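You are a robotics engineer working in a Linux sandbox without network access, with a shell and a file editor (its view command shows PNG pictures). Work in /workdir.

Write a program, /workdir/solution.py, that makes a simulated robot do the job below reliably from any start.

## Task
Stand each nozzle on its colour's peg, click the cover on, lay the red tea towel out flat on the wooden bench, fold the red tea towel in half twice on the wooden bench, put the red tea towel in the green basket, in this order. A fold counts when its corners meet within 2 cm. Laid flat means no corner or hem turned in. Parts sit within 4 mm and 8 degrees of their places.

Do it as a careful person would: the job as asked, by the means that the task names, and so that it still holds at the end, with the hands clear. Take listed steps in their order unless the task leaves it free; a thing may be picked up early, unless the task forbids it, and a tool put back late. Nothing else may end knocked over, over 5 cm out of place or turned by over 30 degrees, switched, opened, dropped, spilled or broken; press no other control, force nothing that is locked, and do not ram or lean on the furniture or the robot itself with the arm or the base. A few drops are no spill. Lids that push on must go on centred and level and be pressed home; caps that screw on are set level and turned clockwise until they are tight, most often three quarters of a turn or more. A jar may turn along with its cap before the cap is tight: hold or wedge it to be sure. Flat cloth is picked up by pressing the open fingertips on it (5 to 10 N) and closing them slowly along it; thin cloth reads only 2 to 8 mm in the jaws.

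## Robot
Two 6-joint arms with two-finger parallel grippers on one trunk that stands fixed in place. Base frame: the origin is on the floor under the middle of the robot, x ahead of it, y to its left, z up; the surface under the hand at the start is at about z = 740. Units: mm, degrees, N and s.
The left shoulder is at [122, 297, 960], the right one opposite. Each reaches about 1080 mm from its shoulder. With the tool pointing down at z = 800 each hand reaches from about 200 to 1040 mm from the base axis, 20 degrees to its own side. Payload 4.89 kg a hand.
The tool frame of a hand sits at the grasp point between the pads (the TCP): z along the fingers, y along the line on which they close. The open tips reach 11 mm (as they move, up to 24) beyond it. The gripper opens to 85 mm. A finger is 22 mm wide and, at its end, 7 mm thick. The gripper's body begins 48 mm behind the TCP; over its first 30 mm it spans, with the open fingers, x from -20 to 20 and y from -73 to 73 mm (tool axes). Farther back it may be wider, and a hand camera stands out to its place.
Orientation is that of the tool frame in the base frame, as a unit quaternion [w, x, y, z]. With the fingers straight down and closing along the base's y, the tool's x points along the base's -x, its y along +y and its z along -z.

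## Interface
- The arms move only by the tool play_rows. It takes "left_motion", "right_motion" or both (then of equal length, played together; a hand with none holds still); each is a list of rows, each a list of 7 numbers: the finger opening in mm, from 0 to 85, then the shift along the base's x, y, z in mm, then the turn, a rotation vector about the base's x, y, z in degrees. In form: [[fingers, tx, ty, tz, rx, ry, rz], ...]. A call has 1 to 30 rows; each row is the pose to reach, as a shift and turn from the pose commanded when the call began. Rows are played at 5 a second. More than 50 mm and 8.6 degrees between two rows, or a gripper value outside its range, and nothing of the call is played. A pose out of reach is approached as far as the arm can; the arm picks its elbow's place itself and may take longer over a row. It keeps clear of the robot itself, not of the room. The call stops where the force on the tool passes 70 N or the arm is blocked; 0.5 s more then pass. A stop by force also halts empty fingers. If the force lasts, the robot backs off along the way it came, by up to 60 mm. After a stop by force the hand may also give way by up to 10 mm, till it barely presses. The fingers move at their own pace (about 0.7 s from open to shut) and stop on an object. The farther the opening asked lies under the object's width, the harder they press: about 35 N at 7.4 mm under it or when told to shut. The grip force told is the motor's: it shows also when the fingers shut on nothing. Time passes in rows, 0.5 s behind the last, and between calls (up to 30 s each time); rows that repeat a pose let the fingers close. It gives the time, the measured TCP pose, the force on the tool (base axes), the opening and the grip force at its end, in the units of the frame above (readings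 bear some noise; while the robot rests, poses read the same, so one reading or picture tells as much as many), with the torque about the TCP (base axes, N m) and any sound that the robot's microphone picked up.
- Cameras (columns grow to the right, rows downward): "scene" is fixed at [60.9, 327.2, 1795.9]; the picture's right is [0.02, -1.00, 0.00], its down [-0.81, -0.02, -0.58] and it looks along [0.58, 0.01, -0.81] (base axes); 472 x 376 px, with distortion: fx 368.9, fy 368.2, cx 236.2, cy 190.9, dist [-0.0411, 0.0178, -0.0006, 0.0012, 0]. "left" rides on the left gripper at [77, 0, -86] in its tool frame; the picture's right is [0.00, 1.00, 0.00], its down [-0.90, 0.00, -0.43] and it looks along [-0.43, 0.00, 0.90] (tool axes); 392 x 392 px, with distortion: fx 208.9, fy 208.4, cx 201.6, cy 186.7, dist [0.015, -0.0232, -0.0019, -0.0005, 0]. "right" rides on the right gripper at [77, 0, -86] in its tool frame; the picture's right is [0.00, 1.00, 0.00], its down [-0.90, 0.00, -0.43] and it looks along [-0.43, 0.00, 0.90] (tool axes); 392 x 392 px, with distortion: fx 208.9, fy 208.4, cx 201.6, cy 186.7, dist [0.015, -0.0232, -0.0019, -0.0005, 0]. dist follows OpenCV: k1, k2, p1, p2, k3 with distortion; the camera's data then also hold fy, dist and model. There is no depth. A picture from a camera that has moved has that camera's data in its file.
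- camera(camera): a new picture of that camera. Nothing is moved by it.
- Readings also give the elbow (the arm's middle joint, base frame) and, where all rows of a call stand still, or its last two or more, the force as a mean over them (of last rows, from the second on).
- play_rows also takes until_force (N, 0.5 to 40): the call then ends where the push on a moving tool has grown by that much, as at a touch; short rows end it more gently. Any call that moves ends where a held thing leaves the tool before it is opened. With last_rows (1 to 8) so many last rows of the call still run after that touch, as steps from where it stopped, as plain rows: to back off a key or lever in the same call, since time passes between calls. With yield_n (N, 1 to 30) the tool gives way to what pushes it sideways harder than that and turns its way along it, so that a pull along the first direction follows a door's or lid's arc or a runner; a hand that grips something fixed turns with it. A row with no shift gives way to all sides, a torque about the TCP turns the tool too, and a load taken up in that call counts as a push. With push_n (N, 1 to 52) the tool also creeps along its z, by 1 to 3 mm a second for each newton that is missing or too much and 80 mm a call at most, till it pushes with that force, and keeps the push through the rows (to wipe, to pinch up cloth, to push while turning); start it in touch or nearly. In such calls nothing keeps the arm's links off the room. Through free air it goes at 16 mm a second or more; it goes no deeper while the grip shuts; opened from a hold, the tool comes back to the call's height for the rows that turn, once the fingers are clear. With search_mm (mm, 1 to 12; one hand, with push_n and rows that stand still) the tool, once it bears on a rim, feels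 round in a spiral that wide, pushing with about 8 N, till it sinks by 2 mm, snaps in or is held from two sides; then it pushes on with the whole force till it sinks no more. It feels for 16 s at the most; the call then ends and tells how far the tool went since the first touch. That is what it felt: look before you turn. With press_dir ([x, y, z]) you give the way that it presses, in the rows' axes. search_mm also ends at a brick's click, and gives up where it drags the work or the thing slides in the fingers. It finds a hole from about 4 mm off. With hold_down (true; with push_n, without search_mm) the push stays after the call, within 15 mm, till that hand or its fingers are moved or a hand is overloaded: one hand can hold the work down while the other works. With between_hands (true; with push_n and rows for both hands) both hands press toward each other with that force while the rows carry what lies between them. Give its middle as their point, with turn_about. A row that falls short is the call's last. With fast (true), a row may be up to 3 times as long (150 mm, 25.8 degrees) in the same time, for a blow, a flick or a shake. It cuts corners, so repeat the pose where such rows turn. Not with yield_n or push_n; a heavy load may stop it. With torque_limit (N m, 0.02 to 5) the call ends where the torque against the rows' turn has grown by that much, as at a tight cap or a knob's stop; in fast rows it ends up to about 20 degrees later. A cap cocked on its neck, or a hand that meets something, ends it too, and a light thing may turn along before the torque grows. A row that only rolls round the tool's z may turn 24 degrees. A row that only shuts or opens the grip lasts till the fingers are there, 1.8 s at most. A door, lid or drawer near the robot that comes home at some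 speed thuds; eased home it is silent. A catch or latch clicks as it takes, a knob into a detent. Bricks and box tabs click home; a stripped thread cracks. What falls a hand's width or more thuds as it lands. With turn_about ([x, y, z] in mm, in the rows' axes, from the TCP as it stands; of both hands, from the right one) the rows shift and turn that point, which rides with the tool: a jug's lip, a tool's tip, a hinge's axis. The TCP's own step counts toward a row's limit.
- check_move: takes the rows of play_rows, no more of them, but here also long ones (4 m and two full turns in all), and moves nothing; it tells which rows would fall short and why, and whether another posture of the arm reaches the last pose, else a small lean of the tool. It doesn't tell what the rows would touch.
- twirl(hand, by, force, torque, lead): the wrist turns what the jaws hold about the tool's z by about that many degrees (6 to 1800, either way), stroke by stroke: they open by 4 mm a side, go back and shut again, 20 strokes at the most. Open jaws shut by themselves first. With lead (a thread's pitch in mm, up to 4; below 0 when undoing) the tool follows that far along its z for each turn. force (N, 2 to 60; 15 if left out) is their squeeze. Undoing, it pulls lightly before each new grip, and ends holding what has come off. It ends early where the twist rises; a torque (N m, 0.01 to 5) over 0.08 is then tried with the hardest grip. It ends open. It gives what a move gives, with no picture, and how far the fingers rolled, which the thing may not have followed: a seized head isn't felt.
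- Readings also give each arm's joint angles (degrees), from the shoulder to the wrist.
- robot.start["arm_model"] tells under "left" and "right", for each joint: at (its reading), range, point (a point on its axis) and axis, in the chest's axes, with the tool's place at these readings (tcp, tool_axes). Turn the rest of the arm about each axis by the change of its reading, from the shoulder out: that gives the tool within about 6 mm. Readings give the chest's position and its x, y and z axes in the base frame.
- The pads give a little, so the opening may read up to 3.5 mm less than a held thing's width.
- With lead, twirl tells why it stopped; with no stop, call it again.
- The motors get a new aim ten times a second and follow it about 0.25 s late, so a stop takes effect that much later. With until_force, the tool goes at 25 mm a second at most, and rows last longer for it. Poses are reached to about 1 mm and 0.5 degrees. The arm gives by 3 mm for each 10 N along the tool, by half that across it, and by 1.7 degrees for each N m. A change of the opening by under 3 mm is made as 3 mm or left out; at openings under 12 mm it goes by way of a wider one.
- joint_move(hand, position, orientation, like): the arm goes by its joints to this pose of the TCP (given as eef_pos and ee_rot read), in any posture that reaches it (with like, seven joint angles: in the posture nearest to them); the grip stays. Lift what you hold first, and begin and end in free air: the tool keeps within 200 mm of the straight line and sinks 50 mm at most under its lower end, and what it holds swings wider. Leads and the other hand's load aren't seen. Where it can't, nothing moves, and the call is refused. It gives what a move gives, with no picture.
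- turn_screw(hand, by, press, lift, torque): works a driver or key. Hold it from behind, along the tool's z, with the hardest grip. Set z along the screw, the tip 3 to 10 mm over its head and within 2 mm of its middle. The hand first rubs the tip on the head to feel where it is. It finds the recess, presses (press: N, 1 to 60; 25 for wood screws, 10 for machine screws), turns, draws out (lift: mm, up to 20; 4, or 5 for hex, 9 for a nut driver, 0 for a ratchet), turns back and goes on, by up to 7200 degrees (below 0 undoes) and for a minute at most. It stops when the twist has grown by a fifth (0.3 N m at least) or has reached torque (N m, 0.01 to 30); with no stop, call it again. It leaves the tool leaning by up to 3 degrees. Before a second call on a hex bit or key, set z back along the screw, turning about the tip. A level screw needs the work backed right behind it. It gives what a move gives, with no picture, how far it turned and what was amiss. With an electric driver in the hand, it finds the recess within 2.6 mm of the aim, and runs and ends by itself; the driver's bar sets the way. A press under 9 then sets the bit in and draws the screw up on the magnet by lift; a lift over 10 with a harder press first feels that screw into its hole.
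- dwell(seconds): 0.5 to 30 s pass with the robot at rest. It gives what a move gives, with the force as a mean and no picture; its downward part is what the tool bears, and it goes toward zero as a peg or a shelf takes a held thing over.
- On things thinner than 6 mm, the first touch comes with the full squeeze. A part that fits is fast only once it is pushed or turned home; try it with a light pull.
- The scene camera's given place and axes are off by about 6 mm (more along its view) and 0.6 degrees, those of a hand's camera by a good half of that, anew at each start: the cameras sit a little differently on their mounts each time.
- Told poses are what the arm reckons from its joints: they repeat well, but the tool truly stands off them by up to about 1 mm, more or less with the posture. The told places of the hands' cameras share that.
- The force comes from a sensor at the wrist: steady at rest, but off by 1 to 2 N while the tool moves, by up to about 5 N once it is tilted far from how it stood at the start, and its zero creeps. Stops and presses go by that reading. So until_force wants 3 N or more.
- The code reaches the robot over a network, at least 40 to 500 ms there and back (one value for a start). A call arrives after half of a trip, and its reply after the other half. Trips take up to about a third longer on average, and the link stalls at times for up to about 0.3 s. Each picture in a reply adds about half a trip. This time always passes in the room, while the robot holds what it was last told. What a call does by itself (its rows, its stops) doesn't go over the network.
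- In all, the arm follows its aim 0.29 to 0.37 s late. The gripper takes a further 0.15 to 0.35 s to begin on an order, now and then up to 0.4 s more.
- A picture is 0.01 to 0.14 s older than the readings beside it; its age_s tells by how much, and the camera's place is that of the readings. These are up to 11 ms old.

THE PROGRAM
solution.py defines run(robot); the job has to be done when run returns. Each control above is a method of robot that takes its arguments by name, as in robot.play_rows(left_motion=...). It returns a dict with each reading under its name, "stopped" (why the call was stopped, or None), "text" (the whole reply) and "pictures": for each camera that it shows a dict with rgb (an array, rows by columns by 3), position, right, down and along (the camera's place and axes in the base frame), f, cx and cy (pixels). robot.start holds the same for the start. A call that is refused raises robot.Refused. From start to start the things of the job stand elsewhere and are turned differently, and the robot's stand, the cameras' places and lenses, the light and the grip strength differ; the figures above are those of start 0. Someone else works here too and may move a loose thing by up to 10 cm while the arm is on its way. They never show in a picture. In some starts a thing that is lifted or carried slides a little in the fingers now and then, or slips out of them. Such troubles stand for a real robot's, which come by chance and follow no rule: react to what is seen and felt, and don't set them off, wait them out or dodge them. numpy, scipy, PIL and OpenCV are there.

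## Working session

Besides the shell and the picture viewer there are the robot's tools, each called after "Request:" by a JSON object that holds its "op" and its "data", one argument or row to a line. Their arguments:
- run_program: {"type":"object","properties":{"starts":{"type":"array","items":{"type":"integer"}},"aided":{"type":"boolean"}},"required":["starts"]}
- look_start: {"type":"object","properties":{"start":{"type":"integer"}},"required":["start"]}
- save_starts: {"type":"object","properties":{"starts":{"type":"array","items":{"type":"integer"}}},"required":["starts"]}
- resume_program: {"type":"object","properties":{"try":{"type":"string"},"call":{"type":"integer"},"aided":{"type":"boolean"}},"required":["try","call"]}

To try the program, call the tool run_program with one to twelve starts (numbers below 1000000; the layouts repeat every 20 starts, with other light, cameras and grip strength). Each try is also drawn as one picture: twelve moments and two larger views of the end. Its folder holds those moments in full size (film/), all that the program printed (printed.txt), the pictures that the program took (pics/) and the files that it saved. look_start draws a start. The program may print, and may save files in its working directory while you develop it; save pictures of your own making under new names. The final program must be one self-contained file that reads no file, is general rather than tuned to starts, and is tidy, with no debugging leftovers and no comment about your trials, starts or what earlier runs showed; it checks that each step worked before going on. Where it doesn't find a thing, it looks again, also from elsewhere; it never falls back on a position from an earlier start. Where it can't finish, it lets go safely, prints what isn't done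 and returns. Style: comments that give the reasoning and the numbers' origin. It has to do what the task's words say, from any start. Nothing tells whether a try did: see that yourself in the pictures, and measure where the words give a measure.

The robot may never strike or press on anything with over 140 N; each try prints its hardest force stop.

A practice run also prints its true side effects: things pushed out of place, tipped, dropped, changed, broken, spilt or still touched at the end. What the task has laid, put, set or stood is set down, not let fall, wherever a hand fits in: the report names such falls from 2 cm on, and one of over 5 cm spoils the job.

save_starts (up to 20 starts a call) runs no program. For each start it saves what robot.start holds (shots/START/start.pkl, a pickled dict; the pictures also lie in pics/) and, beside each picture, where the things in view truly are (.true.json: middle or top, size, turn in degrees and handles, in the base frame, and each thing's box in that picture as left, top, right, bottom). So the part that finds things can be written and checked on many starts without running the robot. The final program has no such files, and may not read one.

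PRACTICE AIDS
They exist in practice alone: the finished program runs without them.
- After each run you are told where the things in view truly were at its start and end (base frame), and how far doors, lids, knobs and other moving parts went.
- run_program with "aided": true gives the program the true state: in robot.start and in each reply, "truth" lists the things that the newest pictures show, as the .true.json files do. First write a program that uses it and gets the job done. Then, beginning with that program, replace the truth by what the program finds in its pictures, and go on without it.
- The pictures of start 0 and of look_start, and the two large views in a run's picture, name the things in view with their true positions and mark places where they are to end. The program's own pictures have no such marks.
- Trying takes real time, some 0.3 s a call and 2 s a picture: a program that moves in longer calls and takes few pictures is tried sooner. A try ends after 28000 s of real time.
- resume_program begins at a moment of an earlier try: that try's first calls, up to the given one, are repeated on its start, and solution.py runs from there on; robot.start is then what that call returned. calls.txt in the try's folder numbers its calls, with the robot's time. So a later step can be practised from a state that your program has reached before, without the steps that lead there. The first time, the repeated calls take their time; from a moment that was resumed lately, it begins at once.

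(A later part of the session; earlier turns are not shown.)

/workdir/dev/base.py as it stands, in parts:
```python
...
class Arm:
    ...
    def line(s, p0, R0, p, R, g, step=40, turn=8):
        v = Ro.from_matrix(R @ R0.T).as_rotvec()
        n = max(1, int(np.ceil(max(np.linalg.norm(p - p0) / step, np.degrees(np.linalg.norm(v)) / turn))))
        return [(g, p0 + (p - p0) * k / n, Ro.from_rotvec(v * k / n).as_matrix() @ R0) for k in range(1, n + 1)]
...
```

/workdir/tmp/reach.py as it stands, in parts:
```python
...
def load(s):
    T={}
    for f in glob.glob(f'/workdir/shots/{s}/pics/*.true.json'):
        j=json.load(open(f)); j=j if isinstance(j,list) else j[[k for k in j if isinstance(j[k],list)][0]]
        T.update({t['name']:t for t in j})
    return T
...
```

View /workdir/runs/153_start119/film.png

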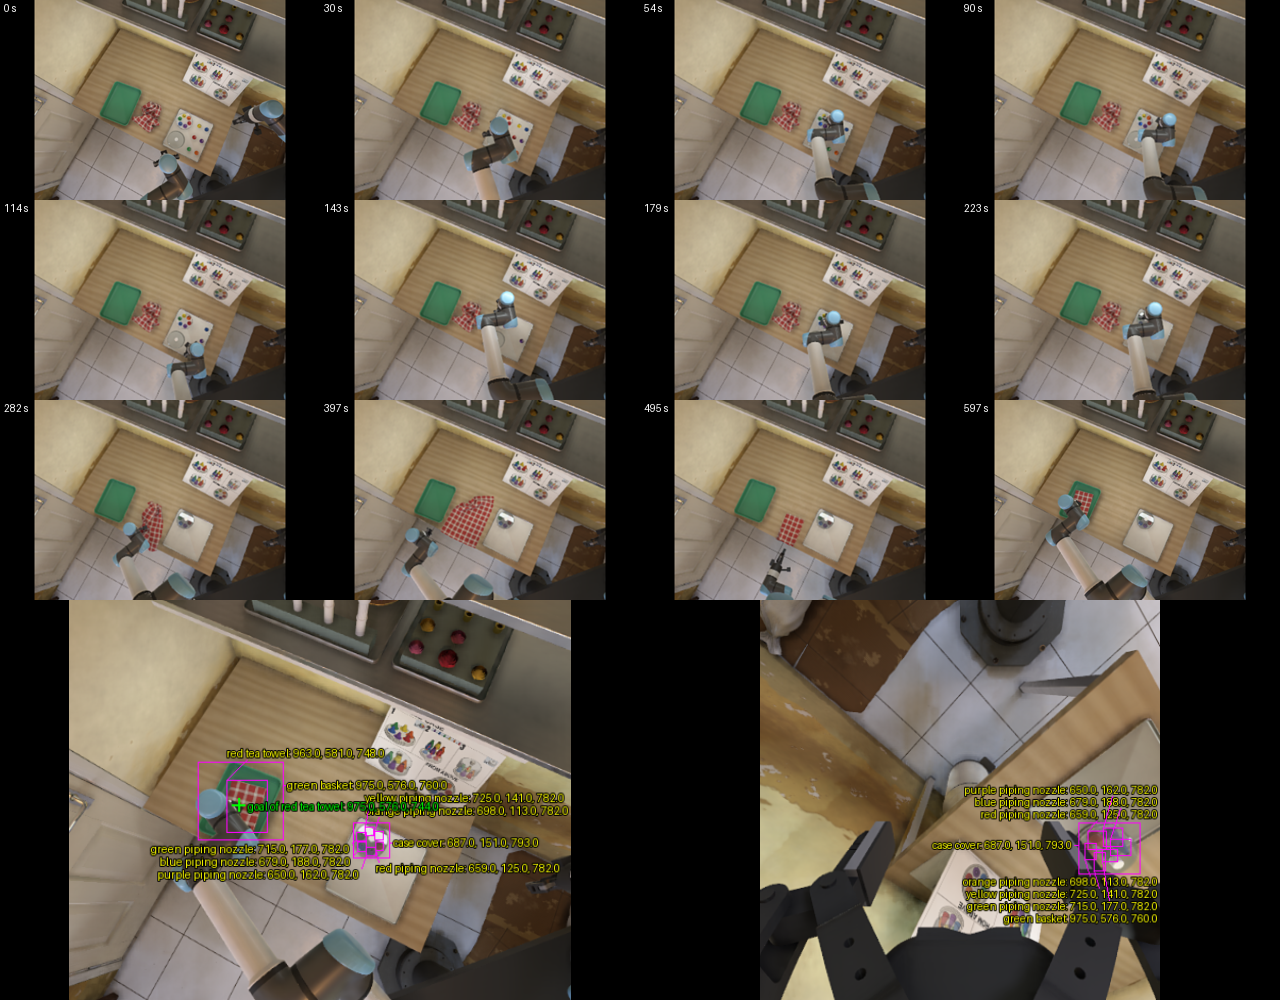

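```bash
cd /workdir && cat src/p3_towel.py src/p5_basket.py src/p6_run.py; ls runs/153_start100/pics | head -5; ls runs/153_start100/pics/*.png | wc -l; cat dev/pm.py
```

```text
# ----------------------------------------------------------------------------------------- handling the towel

OVERHANG = 19.0       # a hem this far over the bench's edge only sags; from 28 mm on it hangs down
PINCH_GAP = 40.0
TIP_ROOM = 2.0        # kept between the fingertips and the edge
LEVEL = 15.0          # pitch of a hand that takes a hem from the front
CLOTH_GAP = 0.8       # empty jaws read 0, one layer from 1.2 mm
DOUBLE_GAP = 2.15     # a hem reads up to 2.1 mm, and two on each other about 2.4
FOURFOLD_GAP = 3.3    # four read about 4.2 mm
TRAY_ROOM = 30.0      # kept free between towel and tray, since the first fold pushes the towel that far


class Bench:
    """The arm at work on the free stretch of bench between the tray and the basket.  Places are in the zone's axes."""

    def __init__(self, arm, case):
        self.arm = arm
        self.zone = self.find_edge(case.centre)
        self.case = self.zone.to_local(case.centre)
        self.basket_shift = 0.0       # how far the hand has slid the basket along the edge

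    # Looking

    def find_edge(self, case):
        """Find the towel, and from it the bench's edge and the tray's side.  Returns axes with their origin there."""
        arm = self.arm
        for place in sorted(search_places(arm), key=lambda xy: -distance(xy, arm.axis)):
            try:
                towel = Towel(self.plan_from(Zone.seen_from(place, arm.outward(place))))
                centre = towel.zone.to_base(towel.centre)
                # The edge lies somewhere between the robot and the towel.
                zones = [Zone.seen_from(centre - back * unit(centre - arm.axis), arm.outward(centre)) for back in (170, 260)]
                plans = [Plan(self.plan_from(zone).view, zones[0]) for zone in zones]
                point, inward = front_edge(plans, centre, case, arm.axis)
                zone = Zone(point, inward)
                zone = Zone(zone.to_base([zone.to_local(case)[0] + 235, 0]), inward)
                plan = self.plan_from(zone)
                zone = Zone(*refine_edge(plan, zone.origin, inward))
                return Zone(zone.origin, zone.inward, tray_side(plan, plan.zone.to_local(case)))
            except Failed:
                continue
        raise Failed("the towel and the bench's edge were not found")

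    def plan_from(self, zone):
        view = self.arm.look_down_on(zone.to_base(zone.LOOKOUT), OVERVIEW, zone.along, gap=85, height=OVERVIEW)
        return Plan(view, zone)

    def towel(self):
        view = self.arm.look_down_on(self.zone.to_base(Zone.LOOKOUT), OVERVIEW, self.zone.along, 85, CLEAR + 60)
        return Towel(Plan(view, self.zone))

    def basket(self):
        """The basket lies beyond the arm's reach with the fingers down, so the camera is tipped toward it."""
        for stand in ([50, 210], [90, 130], [20, 290]):
            self.arm.travel(at(self.zone.to_base(stand), OVERVIEW), downward(self.zone.along, 22), CLEAR + 60, gap=85)
            try:
                return Basket(self.arm.look(), self.zone)
            except Failed:
                continue
        raise Failed("the basket was not found")

    def make_room(self):
        """Slide the basket aside if the flat towel needs the room, and centre the axes on the towel's place."""
        basket = self.basket()
        middle = self.zone.tray + TRAY_ROOM + WIDTH / 2
        for _ in range(3):
            push = middle + WIDTH / 2 + 12 - basket.near
            trace("room", self.zone.tray, basket.near, push)
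            if push < 5:
                break
            basket = self.shift_basket(basket, push)
        self.zone = Zone(self.zone.to_base([middle, 0]), self.zone.inward, self.zone.tray - middle)
        self.case -= [middle, 0]

    def shift_basket(self, basket, by):
        """Slide the empty basket along the edge with the fingertips pressed on its floor.  Returns it as it then stands."""
        spot = basket.centre - 55 * basket.crosswise - 30 * basket.lengthwise
        self.slide(spot, spot + [by, 0], basket.crosswise, force=10, height=14)
        moved = self.basket()
        self.basket_shift += moved.centre[0] - basket.centre[0]
        return moved

    def push_basket(self, basket, by):
        """Push the basket away from outside, with both open fingers against its near wall."""
        wall = basket.centre - BASKET_SIZE[0] / 2 * basket.crosswise
        axes = downward(*self.upright([wall + [by, 0]], basket.crosswise))
        self.arm.travel(*self.touching(wall - [25, 0], 15, axes, 85), CLEAR + 20, 85)
        self.arm.move(self.touching(wall + [by - 5, 0], 15, axes, 85), step=5, until_force=15)
        self.arm.go((self.arm.commanded - 60 * axes[:, 2], None), rest=0)
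        self.basket_shift += self.basket().centre[0] - basket.centre[0]

    # Working from above

    def upright(self, spots, facing):
        """Heading and lean for a hand that faces this way of the zone (or the opposite) and reaches all the spots."""
        arm, places = self.arm, self.zone.to_base(spots)
        farthest = places[np.argmax(distance(places, arm.axis))]
        yaw, outward = arm.easy_yaw(farthest, heading(facing @ self.zone.axes)), arm.outward(farthest)
        # The arm reaches 900 mm with the fingers down, and some 100 mm more with them leaning outward.
        lean = np.interp(distance(farthest, arm.axis), [880, 925, 970, 1010], [0, 12, 24, 35])
        if lean:
            # Both tips touch only if the hand leans along its own heading, which must then be near the arm's.
            off = np.clip(yaw - outward, lean - 60, 60 - lean)
            return outward + off, min(lean / np.cos(np.radians(off)), 38)
        # The camera hangs barely higher than the cover's knob.
        cameras = places - CAMERA_AHEAD * direction(yaw)
        if distance(self.zone.to_local(cameras), self.case).min() < 60:
            yaw = outward + np.clip(wrap(yaw + 180 - outward), -150, 150)
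        return yaw, 0.0

    def touching(self, spot, height, axes, gap=0.0):
        """The pose in which the lowest edge of the fingertips (22 mm wide) is this high over the spot."""
        tips = at(self.zone.to_base(spot), BENCH + height + 11 * abs(axes[2, 0]))
        return tips - tip_reach(gap) * axes[:, 2], axes

    def press(self, rows, force):
        """Play rows while pressing down.  What the sensor reads in free air, most of all with a leaning hand, is added."""
        self.arm.play(rows, push_n=float(force + np.clip(self.arm.force[2], 0, 5)), press_dir=[0, 0, -1])

    def slide(self, spot, goal, facing, turn=0.0, gap=85.0, force=5, height=7):
        """Press the fingertips on a spot and slide it to the goal; the cloth holds to them and slips on the wood.

        `turn` counts from the zone's first axis toward its second.
        """
        arm, spot, goal = self.arm, np.asarray(spot, float), np.asarray(goal, float)
        yaw, lean = self.upright([spot, goal], facing)
        arm.travel(*self.touching(spot, height, downward(yaw, lean), gap), CLEAR + 20, gap)
        count = int(np.clip(max(distance(spot, goal) / 10, abs(turn) / 7) + 1, 2, 23))
        # The push takes a second to build up, and all rows must go into one call.
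        shares = [0] * 6 + list(np.linspace(0, 1, count + 1))
        rows = [(gap, *self.touching(spot + (goal - spot) * share, height, downward(yaw - turn * share, lean), gap))
                for share in shares]
        self.press(rows, force)
        trace("slide", spot, goal, turn, lean, arm.reply["stopped"], arm.force, arm.position - rows[-1][1])
        arm.go((arm.commanded + 45 * UP, None), rest=0)

    def spot_toward(self, towel, way, gap, facing):
        """The spot farthest along `way` at which both fingertips land on the towel, clear of the edge, case and basket."""
        spots = self.zone.points(towel.plan.cloth)[::3]
        tips = spots[:, None] + np.outer([-1, 1], left_of(facing)) * (gap / 2 + 4)
        good = (towel.inside(tips).min(axis=1) > 6) & (towel.inside(spots) > 11) & (tips[..., 1].min(axis=1) > 12)
        good &= (distance(spots, self.case) > 115) & (distance(self.zone.to_base(spots), self.arm.axis) < 1010)
        # The basket's rim stands out 25 mm farther than it seems to at the cloth's height.
        good &= ~self.zone.pick(grown(towel.plan.green, 43), tips, order=0).any(axis=1)
        if not good.any():
            raise Failed("the towel lies out of reach")
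        return spots[good][np.argmax(spots[good] @ way)]

    def pull(self, spot, goal, facing, lift=15):
        """Pinch the cloth up at a spot and draw it low over the bench to the goal.  Returns whether it came along."""
        arm = self.arm
        axes = downward(*self.upright([spot], facing))
        arm.travel(*self.touching(spot, 8, axes, PINCH_GAP), CLEAR + 20, PINCH_GAP)
        gaps = [PINCH_GAP] * 4 + list(np.arange(PINCH_GAP - 7, 4, -7)) + [0] * 3
        self.press([(gap, arm.commanded, axes) for gap in gaps], 7)
        arm.go(self.touching(spot, lift, axes), rest=0)
        held = arm.gap > CLOTH_GAP
        if held:
            axes = downward(*self.upright([goal], direction(self.zone.along - (heading(axes[:, 1]) - 90))))
            held = arm.go(self.touching(goal, lift, axes), self.touching(goal, 5, axes), step=25, rest=0)
        trace("pull", spot, goal, held, arm.gap)
        here, axes = arm.commanded, arm.axes
        arm.play([(PINCH_GAP - 8, here + rise * UP, axes) for rise in (0, 0, 0, 0, 15, 40, 80)])
        return held

    def draw_side(self, start, goal):
        """Slide the side that runs anticlockwise from one corner to the next onto a new place, leading the rest."""
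        def spot(ends):
            return ends.mean(axis=0) + 45 * left_of(unit(ends[1] - ends[0]))
        turn = wrap(heading(goal[1] - goal[0]) - heading(start[1] - start[0]))
        self.slide(spot(start), spot(goal), left_of(unit(start[1] - start[0])), np.clip(turn, -30, 30))

    def draw_in(self, towel, middle):
        """Bring a towel wholly onto the bench, led by its rear hem, since cloth cannot be pushed far."""
        for _ in range(3):
            if towel.corners[:2, 1].min() > 0:
                break
            half = distance(*towel.corners[2:]) / 2
            rear = towel.corners[2:, 1].mean() - towel.corners[:2, 1].min() + 22
            self.draw_side(towel.corners[2:], np.array([[middle + half, rear], [middle - half, rear]]))
            towel = self.towel()
        return towel

    # Working from the front

    def tips(self, spot, height, pitch, yaw=0.0, skew=0.0, roll=0.0):
        """The pose with the shut fingertips this high over a spot, pointing inward and `pitch` degrees down."""
        axes = sideways(self.zone.inward + yaw, pitch, skew, roll)
        return at(self.zone.to_base(spot), BENCH + height) - tip_reach(0) * axes[:, 2], axes

    def steep(self, spot, height, yaw):
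        """The same with the fingers as near upright as the arm's reach allows."""
        poses = [self.tips(spot, height, pitch, yaw) for pitch in range(90, 59, -3)]
        return next((pose for pose in poses if self.arm.reaches(*pose)), poses[-1])

    def way_to_front(self, along, roll=0.0):
        """From above to a level hand in front of the bench; the wrist rolls on the way."""
        return [self.tips((along, -60), 200, 90), self.tips((along, -60), 140, 55, roll=roll / 2),
                self.tips((along, -70), 60, LEVEL, roll=roll)]

    def easy_skew(self, along, skew):
        """The skew nearest to the wanted one at which the wrist keeps 15 mm to spare from the robot's body."""
        for skew in np.arange(skew, -20, -4):
            if self.arm.can_go(*self.way_to_front(along), *[self.tips((along - 15, b), 0, LEVEL, 0, skew) for b in (-60, 10)]):
                break
        return skew

    def take_hem(self, along, skew=0.0, roll=0.0, scoop=False):
        """Take the overhanging hem by its faces, with the fingertips just off the edge.

        Returns where the tips are.  If they shut on nothing the hand goes back up and None is returned.
        """
        arm, spot = self.arm, np.array([along, -TIP_ROOM - 11 * abs(np.sin(np.radians(skew)))])
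        arm.go(*self.way_to_front(along, roll), gap=60, rest=0)
        arm.go(*[self.tips(spot - [0, back], 0, LEVEL, 0, skew, roll) for back in (65, 0)], step=20)
        if scoop:
            # The lower finger first lifts the droop out of the hem, or its corner would snap downward in the grip.
            rows = [(45, 0), (40, 0), (40, 0)] + [(40, rise) for rise in (6, 12, 18, 24, 24)]
            rows += [(gap, 8 + max(gap / 2 - 4, 0)) for gap in (34, 28, 22, 16, 10, 0, 0, 0)]
        else:
            rows = [(gap, 0) for gap in (45, 30, 20, 10, 0, 0, 0)]
        arm.play([(gap, *self.tips(spot, height, LEVEL, 0, skew, roll)) for gap, height in rows])
        trace("hem", along, arm.gap, arm.force)
        if arm.gap > (DOUBLE_GAP if scoop else CLOTH_GAP):
            return spot
        self.let_go(40, roll)
        return None

    def let_go(self, gap=14.0, roll=0.0):
        """Open a little, draw the fingers straight back off the hem and return to the upright hand."""
        arm = self.arm
        arm.grip(gap)
        back = arm.commanded - 50 * unit(arm.axes[:, 2] * [1, 1, 0]) + 3 * UP
        arm.go((back, None), step=15, rest=0)
        arm.go(*self.way_to_front(self.zone.to_local(back)[0], roll)[::-1], rest=0)


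# ----------------------------------------------------------------------------------------------- laying it flat

FLAT = [0, LENGTH / 2 + 12] + CORNERS * [WIDTH / 2, LENGTH / 2]      # where the corners are to lie


def worst_corner(towel):
    """How far a corner lies from that of the whole rectangle."""
    whole = towel.centre + CORNERS * [WIDTH / 2, LENGTH / 2] @ np.array([towel.crosswise, towel.lengthwise])
    return distance(towel.corners, whole).max()


def missing(towel):
    """By how much the shortest hem falls short.  Even a narrow hem that is rolled under takes 10 mm off its neighbour."""
    return (np.tile([WIDTH, LENGTH], 2) - distance(towel.corners, np.roll(towel.corners, -1, axis=0))).max()


def is_flat(towel, shortfall=7.0):
    trace("flat?", towel.share * 100, worst_corner(towel), missing(towel))
    return towel.share > 0.975 and worst_corner(towel) < 15 and missing(towel) < shortfall and towel.corners[:, 1].min() > -3


def spread(bench, towel):
    """Pull each corner outward.  The front ones go over the edge, where what is tucked under falls open.

    A heap mostly unfolds when it is pulled.  An open towel follows, and would slip off if half of it hung down.
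    """
    overhangs, keep = ((25, 65), 150) if towel.share < 0.4 else ((70, 70), 245)
    for index, signs in enumerate(CORNERS):
        goal = FLAT[index] - 19 * signs - [0, overhangs[index] + 31 if index < 2 else 32]
        way = unit(signs)
        if index < 2:
            # A pinch can miss, so it is tried with the fingers closing along the diagonal and along each hem.
            for facing in (way, np.array([0.0, 1.0]), np.array([1.0, 0.0])):
                spot = bench.spot_toward(towel, way, PINCH_GAP, facing)
                held = bench.pull(spot, [goal[0], max(goal[1], spot[1] + keep - towel.corners[2:, 1].mean())], facing)
                towel = bench.towel()
                if held:
                    break
        elif distance(*towel.corners[2:]) < WIDTH - 10:
            bench.slide(bench.spot_toward(towel, way, 0, way), goal, direction(60), gap=0)
            towel = bench.towel()
    return towel


def smooth(bench, towel):
    """Draw out the side that lags most behind its place.  Sliding frees the wrinkles that friction holds."""
    sides = [[index, (index + 1) % 4] for index in range(4)]
    lags = [(towel.corners[side] - FLAT[side]).mean(axis=0) @ left_of(unit(FLAT[side[1]] - FLAT[side[0]]))
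            for side in sides]
    side = sides[np.argmax(lags)]
    trace("lags", np.array(lags))
    bench.draw_side(towel.corners[side], FLAT[side] - 6 * left_of(unit(FLAT[side[1]] - FLAT[side[0]])))
    return bench.towel()


def lay_flat(bench):
    """Pull the corners out and smooth the towel, until the whole rectangle shows."""
    towel = bench.towel()
    for attempt in range(5):
        if attempt or towel.share < 0.65:
            towel = spread(bench, towel)
        # A towel that lies doubled only follows the pulls, and more of them would draw it off the bench.
        if attempt > 1 and towel.share < 0.6:
            break
        shares = [0, 0]
        for count in range(8):
            # Friction may keep a hem gathered by up to 9 mm however often it is slid.
            if is_flat(towel, 7 if count < 4 else 9):
                return towel
            # Sliding does not bring out a corner that is turned in; another round over the edge does.
            stuck = worst_corner(towel) > 24 and towel.share < shares[-2] + 0.02
            if towel.outline[:, 1].min() > 0 and (towel.share < 0.65 or stuck):
                break
            shares.append(towel.share)
            towel = smooth(bench, towel)
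    raise Failed("the towel could not be laid flat")


# ------------------------------------------------------------------------------------------------------- basket

GRIP = 30.0       # the folded towel is held this near its corners, so that they cannot part
SKEW = 30.0       # and with the fingers turned toward its middle, which also spares the arm's reach
TILT = hanging_tilt(PACK, GRIP)


def way_down(bench, centre, lengthwise, skew):
    """Poses that lay the hanging towel down round `centre`, far end first.

    At the end the hand is steep enough for its body to clear the basket's rim.
    """
    yaw = 90 - heading(lengthwise) + TILT
    return [bench.tips(centre + ahead * direction(90 - yaw), height, pitch, yaw, skew - TILT) for ahead, height, pitch in
            [(80, 300, 20), (100, 250, 20), (90, 210, 20), (50, 165, 25), (-65, 62, 50), (-100, 29, 55)]]


def way_into(bench, basket, skew, shift=0.0):
    """The way down into the basket, or None if it is out of reach.  The floor has 29 mm to spare round the towel."""
    centre = basket.centre + [shift, 0] - 14 * basket.crosswise - 8 * basket.lengthwise
    poses = way_down(bench, centre, basket.lengthwise, skew)
    return poses if all(bench.arm.reaches(*pose) for pose in poses) else None


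def fetch_basket(bench):
    """Slide the basket back to its place, or as little nearer as the arm needs."""
    basket = bench.basket()
    for _ in range(3):
        back = 10 - bench.basket_shift if bench.basket_shift > 25 else 0
        shift = next((by for by in back - np.arange(0, 150, 5) if way_into(bench, basket, SKEW - 3, by)), None)
        trace("fetch", bench.basket_shift, shift)
        if shift is None:
            break
        if shift == 0:
            return basket
        # Another 5 mm cover the error of the next look.
        basket = bench.shift_basket(basket, shift - 5)
    raise Failed("the basket could not be brought within reach")


def open_end_out(bench, basket):
    """Slide the folded towel until its open end stands out over the edge.  Returns the place to hold and its direction."""
    pack = bench.towel()
    # The robot's body leaves more room for a skewed hand farther along the edge.
    here, last = pack.corners[0, 0] + GRIP, basket.near - 19 - PACK[0] + GRIP
    along = next((along for along in np.arange(here, last, 20) if bench.easy_skew(along - 5, SKEW) == SKEW), last)
    if along > here + 15:
        spot = pack.centre + 25 * pack.crosswise
        bench.slide(spot, spot + [along - here, 0], pack.crosswise, 90 - heading(pack.lengthwise))
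        pack = bench.towel()
    length = None
    for count in range(4):
        foot, inward = pack.side(-1, 20, 150)
        sideward = -left_of(inward)
        across, reach = (pack.outline - foot) @ sideward, (pack.outline - foot) @ inward
        # The end droops once it overhangs, so from then on it is told from the fold at the rear.
        rear = np.median(reach[(abs(across - 50) < 25) & (reach > 120)])
        length = length or rear - np.percentile(reach[(abs(across - 35) < 20) & (reach < reach.min() + 40)], 30)
        hold = foot + inward * (rear - length) + GRIP * sideward
        trace("open end", hold, inward * 57.3, length)
        if count == 3 or hold[1] < 1 - OVERHANG:
            break
        spot = hold + 55 * inward + 45 * sideward
        bench.slide(spot, spot - [0, hold[1] + OVERHANG + 3], inward, 90 - heading(inward))
        pack = bench.towel()
    return hold, inward


def carry_to_basket(bench, basket):
    """Take the folded towel by its corners and lay it in the basket, or back on the bench if that has been moved away.

    Returns how thick it felt.
    """
    arm, tips = bench.arm, bench.tips
    hold, inward = open_end_out(bench, basket)
    square = 90 - heading(inward)
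    skew = bench.easy_skew(hold[0], SKEW + square)
    start = bench.take_hem(hold[0], skew)
    if start is None:
        return 0.0
    thickness = arm.gap
    rel(bench, 'held')
    # The wrist is nearly straight here and its joints swing fast, so the hand leaves the edge slowly and unturned.
    held = arm.go(tips(start, 14, LEVEL, 0, skew), tips(start + [0, 12], 45, LEVEL, 0, skew), step=10, rest=0)
    skew -= square
    lift = [tips(start + ahead * direction(90 - square - TILT), height, pitch, square + TILT, skew - TILT)
            for ahead, height, pitch in [(45, 110, 20), (110, 210, 30), (150, 300, 30)]]
    # From here the camera sees the basket on both sides of the hanging towel.
    lookouts = [tips(basket.centre - [back, 0], 300, 70, 0, skew - TILT) for back in (165, 200, 235, 270)]
    if not (held and arm.go(*lift, next((pose for pose in lookouts if arm.reaches(*pose)), lookouts[-1]), step=20, rest=3)):
        return thickness
    try:
        poses = way_into(bench, Basket(arm.look(), bench.zone), skew)
    except Failed:
        poses = None
    trace("carry", skew, square, poses is not None)
    poses = poses or way_down(bench, np.array([bench.zone.tray + 110, 135]), direction(90), skew)
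    if arm.go(poses[0], step=20, rest=5):
        arm.go(*poses[1:], step=15)
    rel(bench, 'down')
    arm.grip(16)
    back = arm.commanded - 45 * arm.axes[:, 2]
    arm.go((back, None), (back + 120 * UP, None), step=15, rest=0)
    return thickness


def pat(bench, spot):
    """Press lightly on the folded towel's corners: one that was laid down bent would prop up those above it."""
    arm, axes = bench.arm, downward(*bench.upright([spot], direction(90)))
    arm.travel(*bench.touching(spot, 45, axes), CLEAR + 20, 0)
    arm.move(bench.touching(spot, 0, axes), step=4, rest=0, until_force=4)
    trace("pat", spot, arm.position - bench.touching(spot, 0, axes)[0], arm.force)
    arm.go((arm.commanded + 50 * UP, None), step=10, rest=0)


def put_in_basket(bench):
    """Returns whether the fingers felt all four layers at the towel's corners."""
    for _ in range(3):
        thickness = carry_to_basket(bench, fetch_basket(bench))
        basket = bench.basket()
        towel = Towel(Plan(basket.view, bench.zone, BENCH + 12))
        spread_now(bench.zone, 'END', basket.centre)
        if basket.holds(towel.outline):
            pat(bench, towel.corners[0] + 12 * (towel.crosswise + towel.lengthwise))
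            spread_later(bench, 'END', basket.centre)
            return thickness > FOURFOLD_GAP
        if basket.holds(towel.centre):
            raise Failed("the towel lies on the basket's rim")
    raise Failed("the towel could not be put in the basket")


def return_basket(bench):
    """Leave the basket within 35 mm of where it was found."""
    for _ in range(3):
        if bench.basket_shift > 35:
            bench.shift_basket(bench.basket(), -bench.basket_shift)
        elif bench.basket_shift < -35:
            bench.push_basket(bench.basket(), -bench.basket_shift)


# ------------------------------------------------------------------------------------------------------ the job

def leave(arm, bench):
    """Set down whatever the hand still holds, and lift it clear."""
    if arm.asked_gap < 30 and arm.gap > CLOTH_GAP:
        arm.go((arm.commanded + 25 * UP, None), step=10)
        if bench and bench.zone.to_local(arm.position)[1] < 60:
            # Let go in front of the bench, the towel would fall to the floor.
            height = max(arm.position[2] - BENCH, 150)
            arm.go((at(arm.position[:2], BENCH + height), None), bench.tips((0, 200), height, 45), step=20)
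        arm.move((at(arm.position[:2], BENCH + 15), None), step=5, rest=0, until_force=4)
        arm.grip(min(arm.gap + 14, 85))
        arm.go((arm.commanded - 40 * arm.axes[:, 2], None), step=15)
    arm.go((at(arm.position[:2], max(arm.position[2], CLEAR + 80)), None))


def run(robot):
    arm, bench = Arm(robot, "left"), None
    done = {"nozzles": False, "cover": False, "laying flat": False, "folding": False, "basket": False}
    try:
        park(Arm(robot, "right"))
        case, cover = stand_nozzles(arm)
        done["nozzles"] = True
        case = click_cover(arm, case, cover)
        done["cover"] = True
        bench = Bench(arm, case)
        bench.make_room()
        towel = lay_flat(bench)
        done["laying flat"] = True
        done["folding"] = fold_twice(bench, towel)
        done["folding"] &= put_in_basket(bench)
        done["basket"] = True
    except (Failed, robot.Refused) as problem:
        print("Stopped:", problem)
        trace("FAILED", problem)
    for tidy_up in (lambda: leave(arm, bench), lambda: bench and return_basket(bench)):
        try:
            tidy_up()
        except (Failed, robot.Refused) as problem:
            print("Could not tidy up:", problem)
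    print("Done." if all(done.values()) else "Not done: " + ", ".join(step for step in done if not done[step]))
    trace("TODO", [step for step in done if not done[step]])
000_left.json
000_left.png
000_right.json
000_right.png
000_scene.json
58
"pm.py run_start first last cols : montage of the program's own pictures (counted from the end if negative)"
import sys,glob,cv2,numpy as np
d=glob.glob('runs/%s*'%sys.argv[1])[0]; fs=sorted(glob.glob(d+'/pics/*_left.png'))[int(sys.argv[2]):int(sys.argv[3]) or None]; n=int(sys.argv[4]); s=float(sys.argv[5]) if len(sys.argv)>5 else 1
out=[]
for f in fs:
    im=cv2.resize(cv2.imread(f),None,fx=s,fy=s,interpolation=cv2.INTER_AREA if s<1 else cv2.INTER_CUBIC); cv2.putText(im,f.split('/')[-1][:3],(5,20),0,0.7,(0,255,255),2); out.append(im)
while len(out)%n: out.append(out[0]*0)
cv2.imwrite('/tmp/m.jpg',np.vstack([np.hstack(out[i:i+n]) for i in range(0,len(out),n)]))
```

```bash
cd /workdir && cat > dev/flatm.py <<'E'
"flatm.py RUN: per start, the overview picture with the most towel and the first one after folding"
import sys,glob,json,cv2,numpy as np
tiles=[[],[]]
for d in sorted(glob.glob('runs/%s_start*'%sys.argv[1])):
    rows=[]
    for f in sorted(glob.glob(d+'/pics/*_left.png')):
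        j=json.load(open(f[:-4]+'.json')); j=j.get('camera',j)
        im=cv2.imread(f); h=cv2.cvtColor(cv2.GaussianBlur(im,(0,0),1),cv2.COLOR_BGR2HSV)
        red=(((h[...,0]<7)|(h[...,0]>170))&(h[...,1]>110)).astype(np.uint8)
        red=cv2.morphologyEx(red,cv2.MORPH_CLOSE,np.ones((15,15),np.uint8))
        rows.append((f,np.round(np.array(j['position'])/4),int(red.sum()),im,np.array(j['position'])))
    P=np.array([r[4] for r in rows]); cnt=[(np.linalg.norm(P-p,axis=1)<3).sum() for p in P]; p0=P[int(np.argmax(cnt))]
    ov=[r for r in rows if np.linalg.norm(r[4]-p0)<3]
    big=max(r[2] for r in ov); k=[i for i,r in enumerate(ov) if r[2]>0.93*big]
    flat=ov[max(k,key=lambda i:ov[i][2])]
    small=[r for r in ov[k[-1]:] if r[2]<0.4*big]
    for t,r in zip(tiles,(flat,small[0] if small else ov[-1])):
        im=r[3].copy(); cv2.putText(im,d.split('start')[-1]+' #'+r[0].split('/')[-1][:3],(5,20),0,0.6,(0,255,255),2); t.append(im)
for t,name in zip(tiles,('flat','folded')):
    while len(t)%4: t.append(t[0]*0)
    cv2.imwrite('/tmp/%s.jpg'%name,np.vstack([np.hstack(t[i:i+4]) for i in range(0,len(t),4)]))
E
python3 dev/flatm.py 153
```

```text
(no output)
```

View /tmp/flat.jpg

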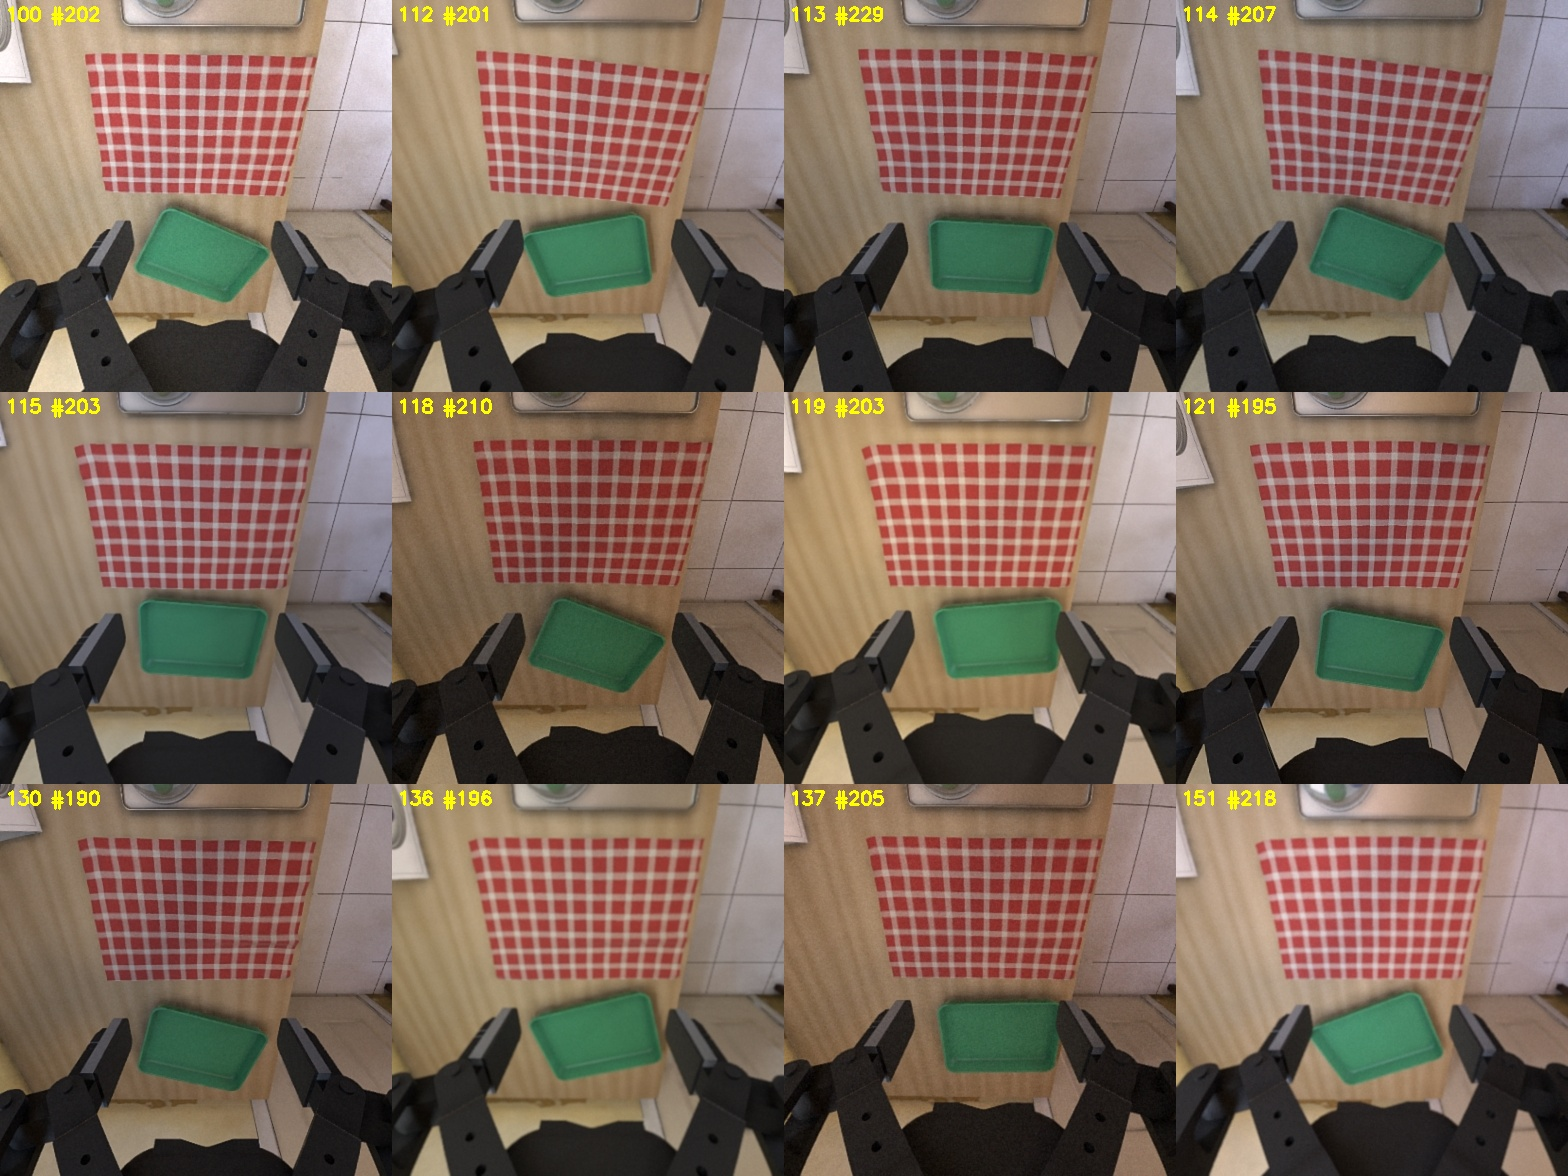

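View /tmp/folded.jpg

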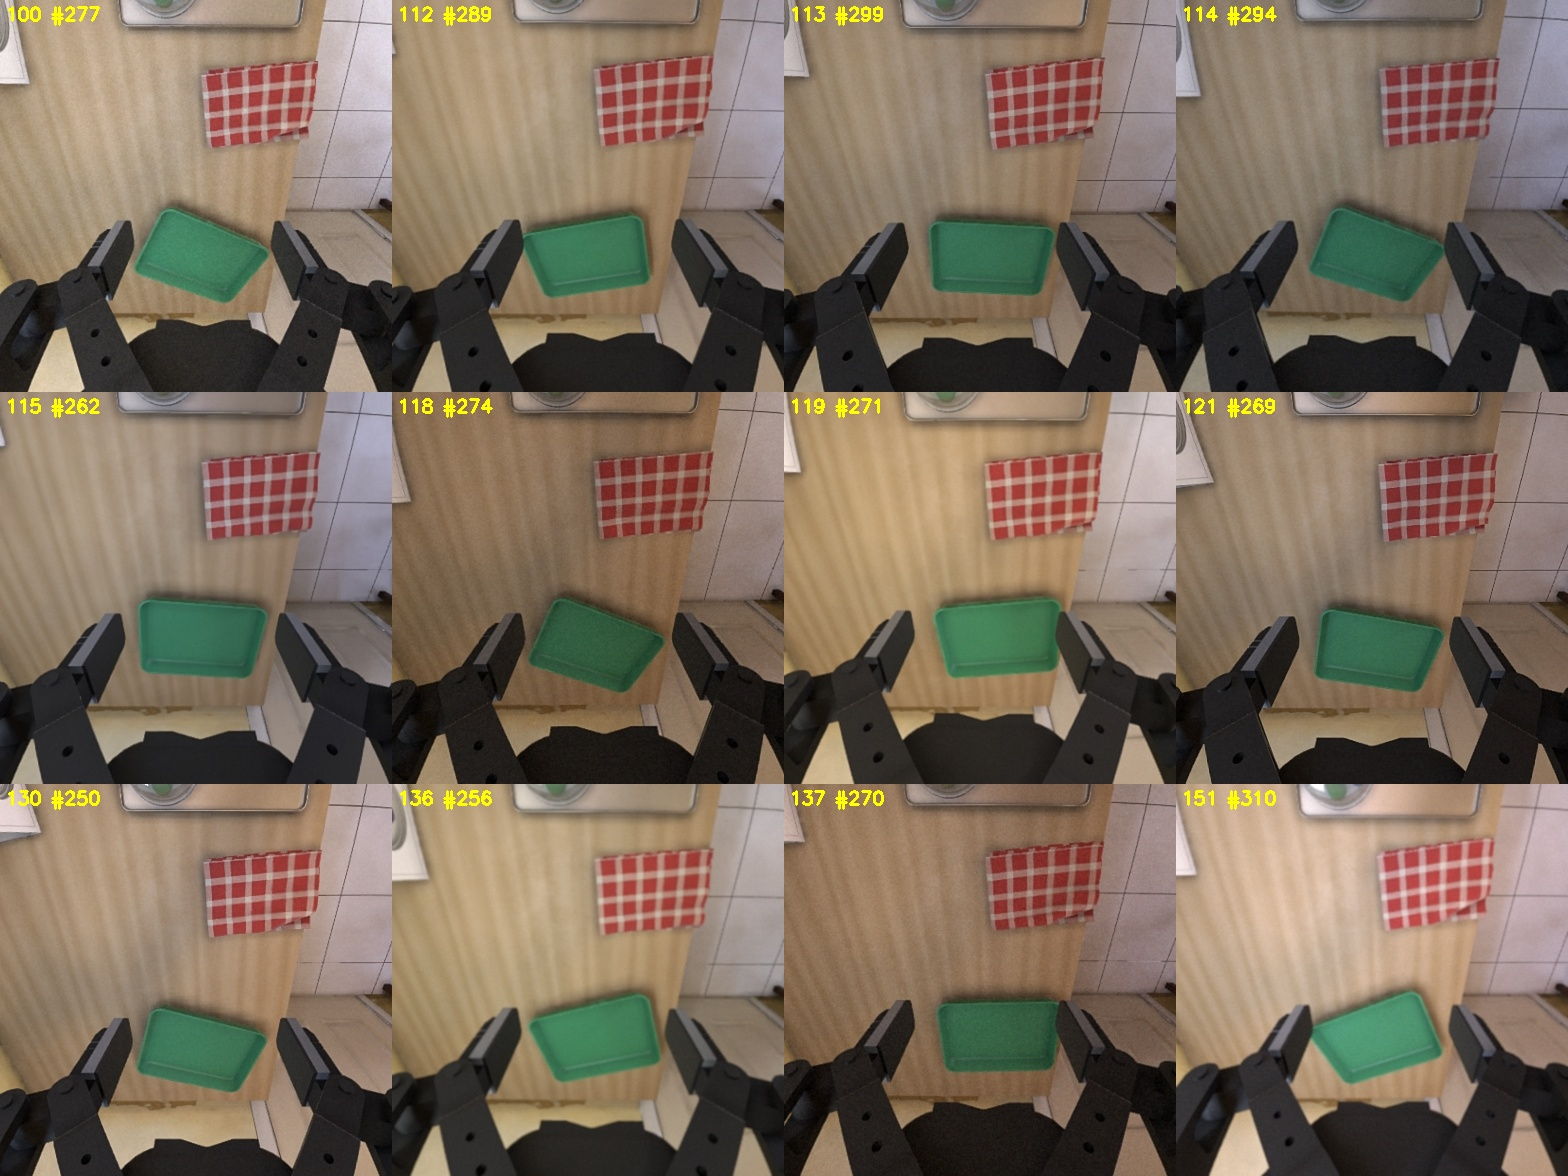

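```bash
cd /workdir && cat > dev/packzoom.py <<'E'
"packzoom.py RUN: metric top views (2 px/mm) of the folded towel on the bench"
import sys,glob,json,cv2,numpy as np
tiles=[]
for d in sorted(glob.glob('runs/%s_start*'%sys.argv[1])):
    rows=[]
    for f in sorted(glob.glob(d+'/pics/*_left.png')):
        j=json.load(open(f[:-4]+'.json')); j=j.get('camera',j)
        im=cv2.imread(f); h=cv2.cvtColor(cv2.GaussianBlur(im,(0,0),1),cv2.COLOR_BGR2HSV)
        red=(((h[...,0]<7)|(h[...,0]>170))&(h[...,1]>110)).astype(np.uint8)
        red=cv2.morphologyEx(red,cv2.MORPH_CLOSE,np.ones((15,15),np.uint8))
        rows.append((f,j,int(red.sum()),im,np.array(j['position']),red))
    P=np.array([r[4] for r in rows]); cnt=[(np.linalg.norm(P-p,axis=1)<3).sum() for p in P]; p0=P[int(np.argmax(cnt))]
    ov=[r for r in rows if np.linalg.norm(r[4]-p0)<3]
    big=max(r[2] for r in ov); k=[i for i,r in enumerate(ov) if r[2]>0.93*big]
    r=[r for r in ov[k[-1]:] if r[2]<0.4*big][0]; j=r[1]
    R=np.array([j['right'],j['down'],j['along']]); K=np.array([[j['f'],0,j['cx']],[0,j['fy'],j['cy']],[0,0,1]]); D=np.array(j['dist'],float)
    n,lab,st,cen=cv2.connectedComponentsWithStats(r[5]); c=cen[1+np.argmax(st[1:,4])]
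    x,y=cv2.undistortPoints(np.array([[c]]),K,D).ravel(); ray=np.array([x,y,1])@R; C=r[4]+ray*(747-r[4][2])/ray[2]
    a=np.array([.707,.707,0]); b=np.array([.707,-.707,0])
    u,v=np.meshgrid(np.arange(-140,140,2/3),np.arange(-100,100,2/3))
    pts=C+u[...,None]*(-b)+v[...,None]*a
    px=cv2.projectPoints(((pts-r[4])@R.T).reshape(-1,3),np.zeros(3),np.zeros(3),K,D)[0].reshape(*u.shape,2).astype(np.float32)
    im=cv2.remap(r[3],px[...,0],px[...,1],cv2.INTER_CUBIC)
    cv2.putText(im,d.split('start')[-1],(5,20),0,0.6,(0,255,255),2); cv2.line(im,(380,290),(410,290),(255,0,0),3); tiles.append(im)
while len(tiles)%4: tiles.append(tiles[0]*0)
cv2.imwrite('/tmp/m.jpg',np.vstack([np.hstack(tiles[i:i+4]) for i in range(0,len(tiles),4)]))
E
python3 dev/packzoom.py 153; cat dev/hook.py
```

```text
np.set_printoptions(precision=1, suppress=True, linewidth=200)
import os, sys, pickle
_ARM = []; _N = [0]; _T = {}; _B = {}
def trace(*a):
    def f(x):
        return ('%.2f' % x) if isinstance(x, float) else x
    print('[%.0f]' % (_ARM[0].reply['clock'] if _ARM else 0), *map(f, a), file=open('trace.txt', 'a'))
def start_no():
    return int(os.getcwd().split('start')[-1])
_init = Arm.__init__
def _init2(self, robot, hand):
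    _init(self, robot, hand)
    if hand == 'left': _ARM[:] = [self]
Arm.__init__ = _init2
def _look2(self):
    rep = self.robot.camera(camera=self.hand)
    _T.clear(); _T.update({t['name']: t for t in rep.get('truth') or []}); _B.update(_T)
    return View(rep['pictures'][self.hand], self.mount)
Arm.look = _look2
def _dump(view, z, o, tag):
    cv2.imwrite('v%02d.jpg' % _N[0], o)
    pickle.dump(dict(picture=view.picture, mount=_ARM[0].mount, zone=(z.origin, z.inward, z.tray), truth=dict(_T), tag=tag), open('v%02d.pkl' % _N[0], 'wb'))
    _N[0] += 1
_tinit = Towel.__init__
def _tinit2(t, plan, **k):
    _tinit(t, plan, **k); z = plan.zone; tag = sys._getframe(2).f_code.co_name[:9]
    o = plan.rgb[:, :, ::-1].copy(); o[plan.cloth & (t.depth < 1.5)] = (0, 255, 0)
    px = lambda q: (int(q[1] - z.FIRST[1]), int(q[0] - z.FIRST[0]))
    txt = '%s %.2f' % (tag, t.share); w = _T.get('red tea towel')
    if w:
        c = z.to_local(w['own_corners'])
        for i, q in enumerate(c):
            cv2.circle(o, px(q), 4, (255, 0, 0), -1); cv2.putText(o, str(i), px(q + [-6, 4]), 0, 0.9, (255, 0, 0), 2)
        txt += ' T%.2f z%d' % (w['lies_open'], w['top_z'] - 740)
        trace('TOWEL', _N[0], tag, c.round().astype(int).tolist(), [int(q[2] - 740) for q in w['own_corners']], w['lies_open'], int(w['top_z'] - 740), 'seen %.3f %.0f %.0f' % (t.share, t.length, t.width), t.corners.round().astype(int).tolist())
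    else:
        trace('TOWEL', _N[0], tag, 'seen %.3f %.0f %.0f' % (t.share, t.length, t.width), t.corners.round().astype(int).tolist())
    o = o[80:620, 20:660].copy(); cv2.putText(o, txt, (28, 525), 0, 1.1, (0, 255, 255), 2)
    _dump(plan.view, z, o, tag)
Towel.__init__ = _tinit2
_binit = Basket.__init__
def _binit2(b, view, z):
    pickle.dump(dict(picture=view.picture, mount=_ARM[0].mount, zone=(z.origin, z.inward, z.tray), truth=dict(_T)), open('b%03d.pkl' % _ARM[0].reply['clock'], 'wb'))
    _binit(b, view, z); w = _T.get('towel basket'); be = _B.get('wooden bench')
    trace('BASKET', b.centre, w and b.centre - z.to_local(w['top']), w and wrap(heading(b.lengthwise @ z.axes) - w['yaw'] - 90, 180), 'zone', be and (z.origin - be['top'][:2]) @ direction(np.array([45., -45.])).T, wrap(z.inward), z.tray)
Basket.__init__ = _binit2
def snap(tag, rgb=None):
    "a hand picture into the v series"
    v = _ARM[0].look(); o = cv2.resize(v.rgb[30:361, :, ::-1], (640, 540), interpolation=cv2.INTER_CUBIC)
    cv2.putText(o, tag, (28, 525), 0, 1.1, (0, 255, 255), 2); cv2.imwrite('v%02d.jpg' % _N[0], o)
    pickle.dump(dict(picture=v.picture, mount=_ARM[0].mount, truth=dict(_T), tag=tag), open('v%02d.pkl' % _N[0], 'wb')); _N[0] += 1
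    return v
def scene_shot(zone, tag, local=(0, 200)):
    rep = _ARM[0].robot.camera(camera='scene'); p = rep['pictures']['scene']; T = {t['name']: t for t in rep.get('truth') or []}
    w = T.get('red tea towel')
    if w: trace('SCENE', tag, np.c_[zone.to_local(w['own_corners']), np.array(w['own_corners'])[:, 2] - 740].round().astype(int).tolist())
    v = View(p, np.zeros(6)); u, w = v.pixels(at(zone.to_base(local), 780)).astype(int)
    o = cv2.resize(p['rgb'][max(w - 72, 0):w + 72, max(u - 85, 0):u + 85, ::-1], (640, 540), interpolation=cv2.INTER_CUBIC)
    cv2.putText(o, tag, (28, 525), 0, 1.1, (0, 255, 255), 2)
    cv2.imwrite('v%02d.jpg' % _N[0], o); _N[0] += 1
P = {}
def spread_now(z, tag, origin=0):
    w = _T.get('red tea towel')
    if not w: return
    c = np.array(w['own_corners'])
    trace('SPREAD', tag, '%.0f %.0f' % (distance(c[:, None, :2], c[:, :2]).max(), distance(c[:, None], c).max()), np.c_[z.to_local(c) - origin, c[:, 2] - 740].round().astype(int).tolist(), w['lies_open'], int(w['top_z'] - 740))
_move = Arm.move
def _move2(self, *w, **k):
    st = _move(self, *w, **k); goal = np.asarray(w[-1][0], float)
    if not k.get('until_force') and not k.get('push_n') and k.get('rest', 1) and (st or distance(self.position, goal) > 8):
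        trace('SHORT', sys._getframe(2).f_code.co_name, st, self.position - goal, self.reply[self.hand + '_joint angles'], self.reply['text'][-200:].replace('\n', ' '))
    return st
Arm.move = _move2
def rel(bench, tag):
    "true corners from the fingertips, in the zone's axes"
    arm = bench.arm; T = {t['name']: t for c in ('left',) for t in arm.robot.camera(camera=c).get('truth') or []}
    w = T.get('red tea towel'); tip = arm.position + 24 * arm.axes[:, 2]
    if w:
        c = np.array(w['own_corners']) - tip; trace('REL', tag, np.c_[c[:, :2] @ bench.zone.axes.T, c[:, 2]].round().astype(int).tolist())


def guarded(f):
    def g(robot):
        try: f(robot)
        except Exception:
            import traceback; trace('CRASH', traceback.format_exc()[-500:].replace('\n', ' | '))
    return g

def true_off(xy, name):
    return name in _T and np.array(_T[name]['centre'][:2]) - xy
def true_now(xy, *names):
    _ARM[0].look(); trace('TRUE', *[true_off(xy, n) for n in names])

def spread_later(bench, tag, origin):
    bench.basket(); spread_now(bench.zone, tag, origin)
```

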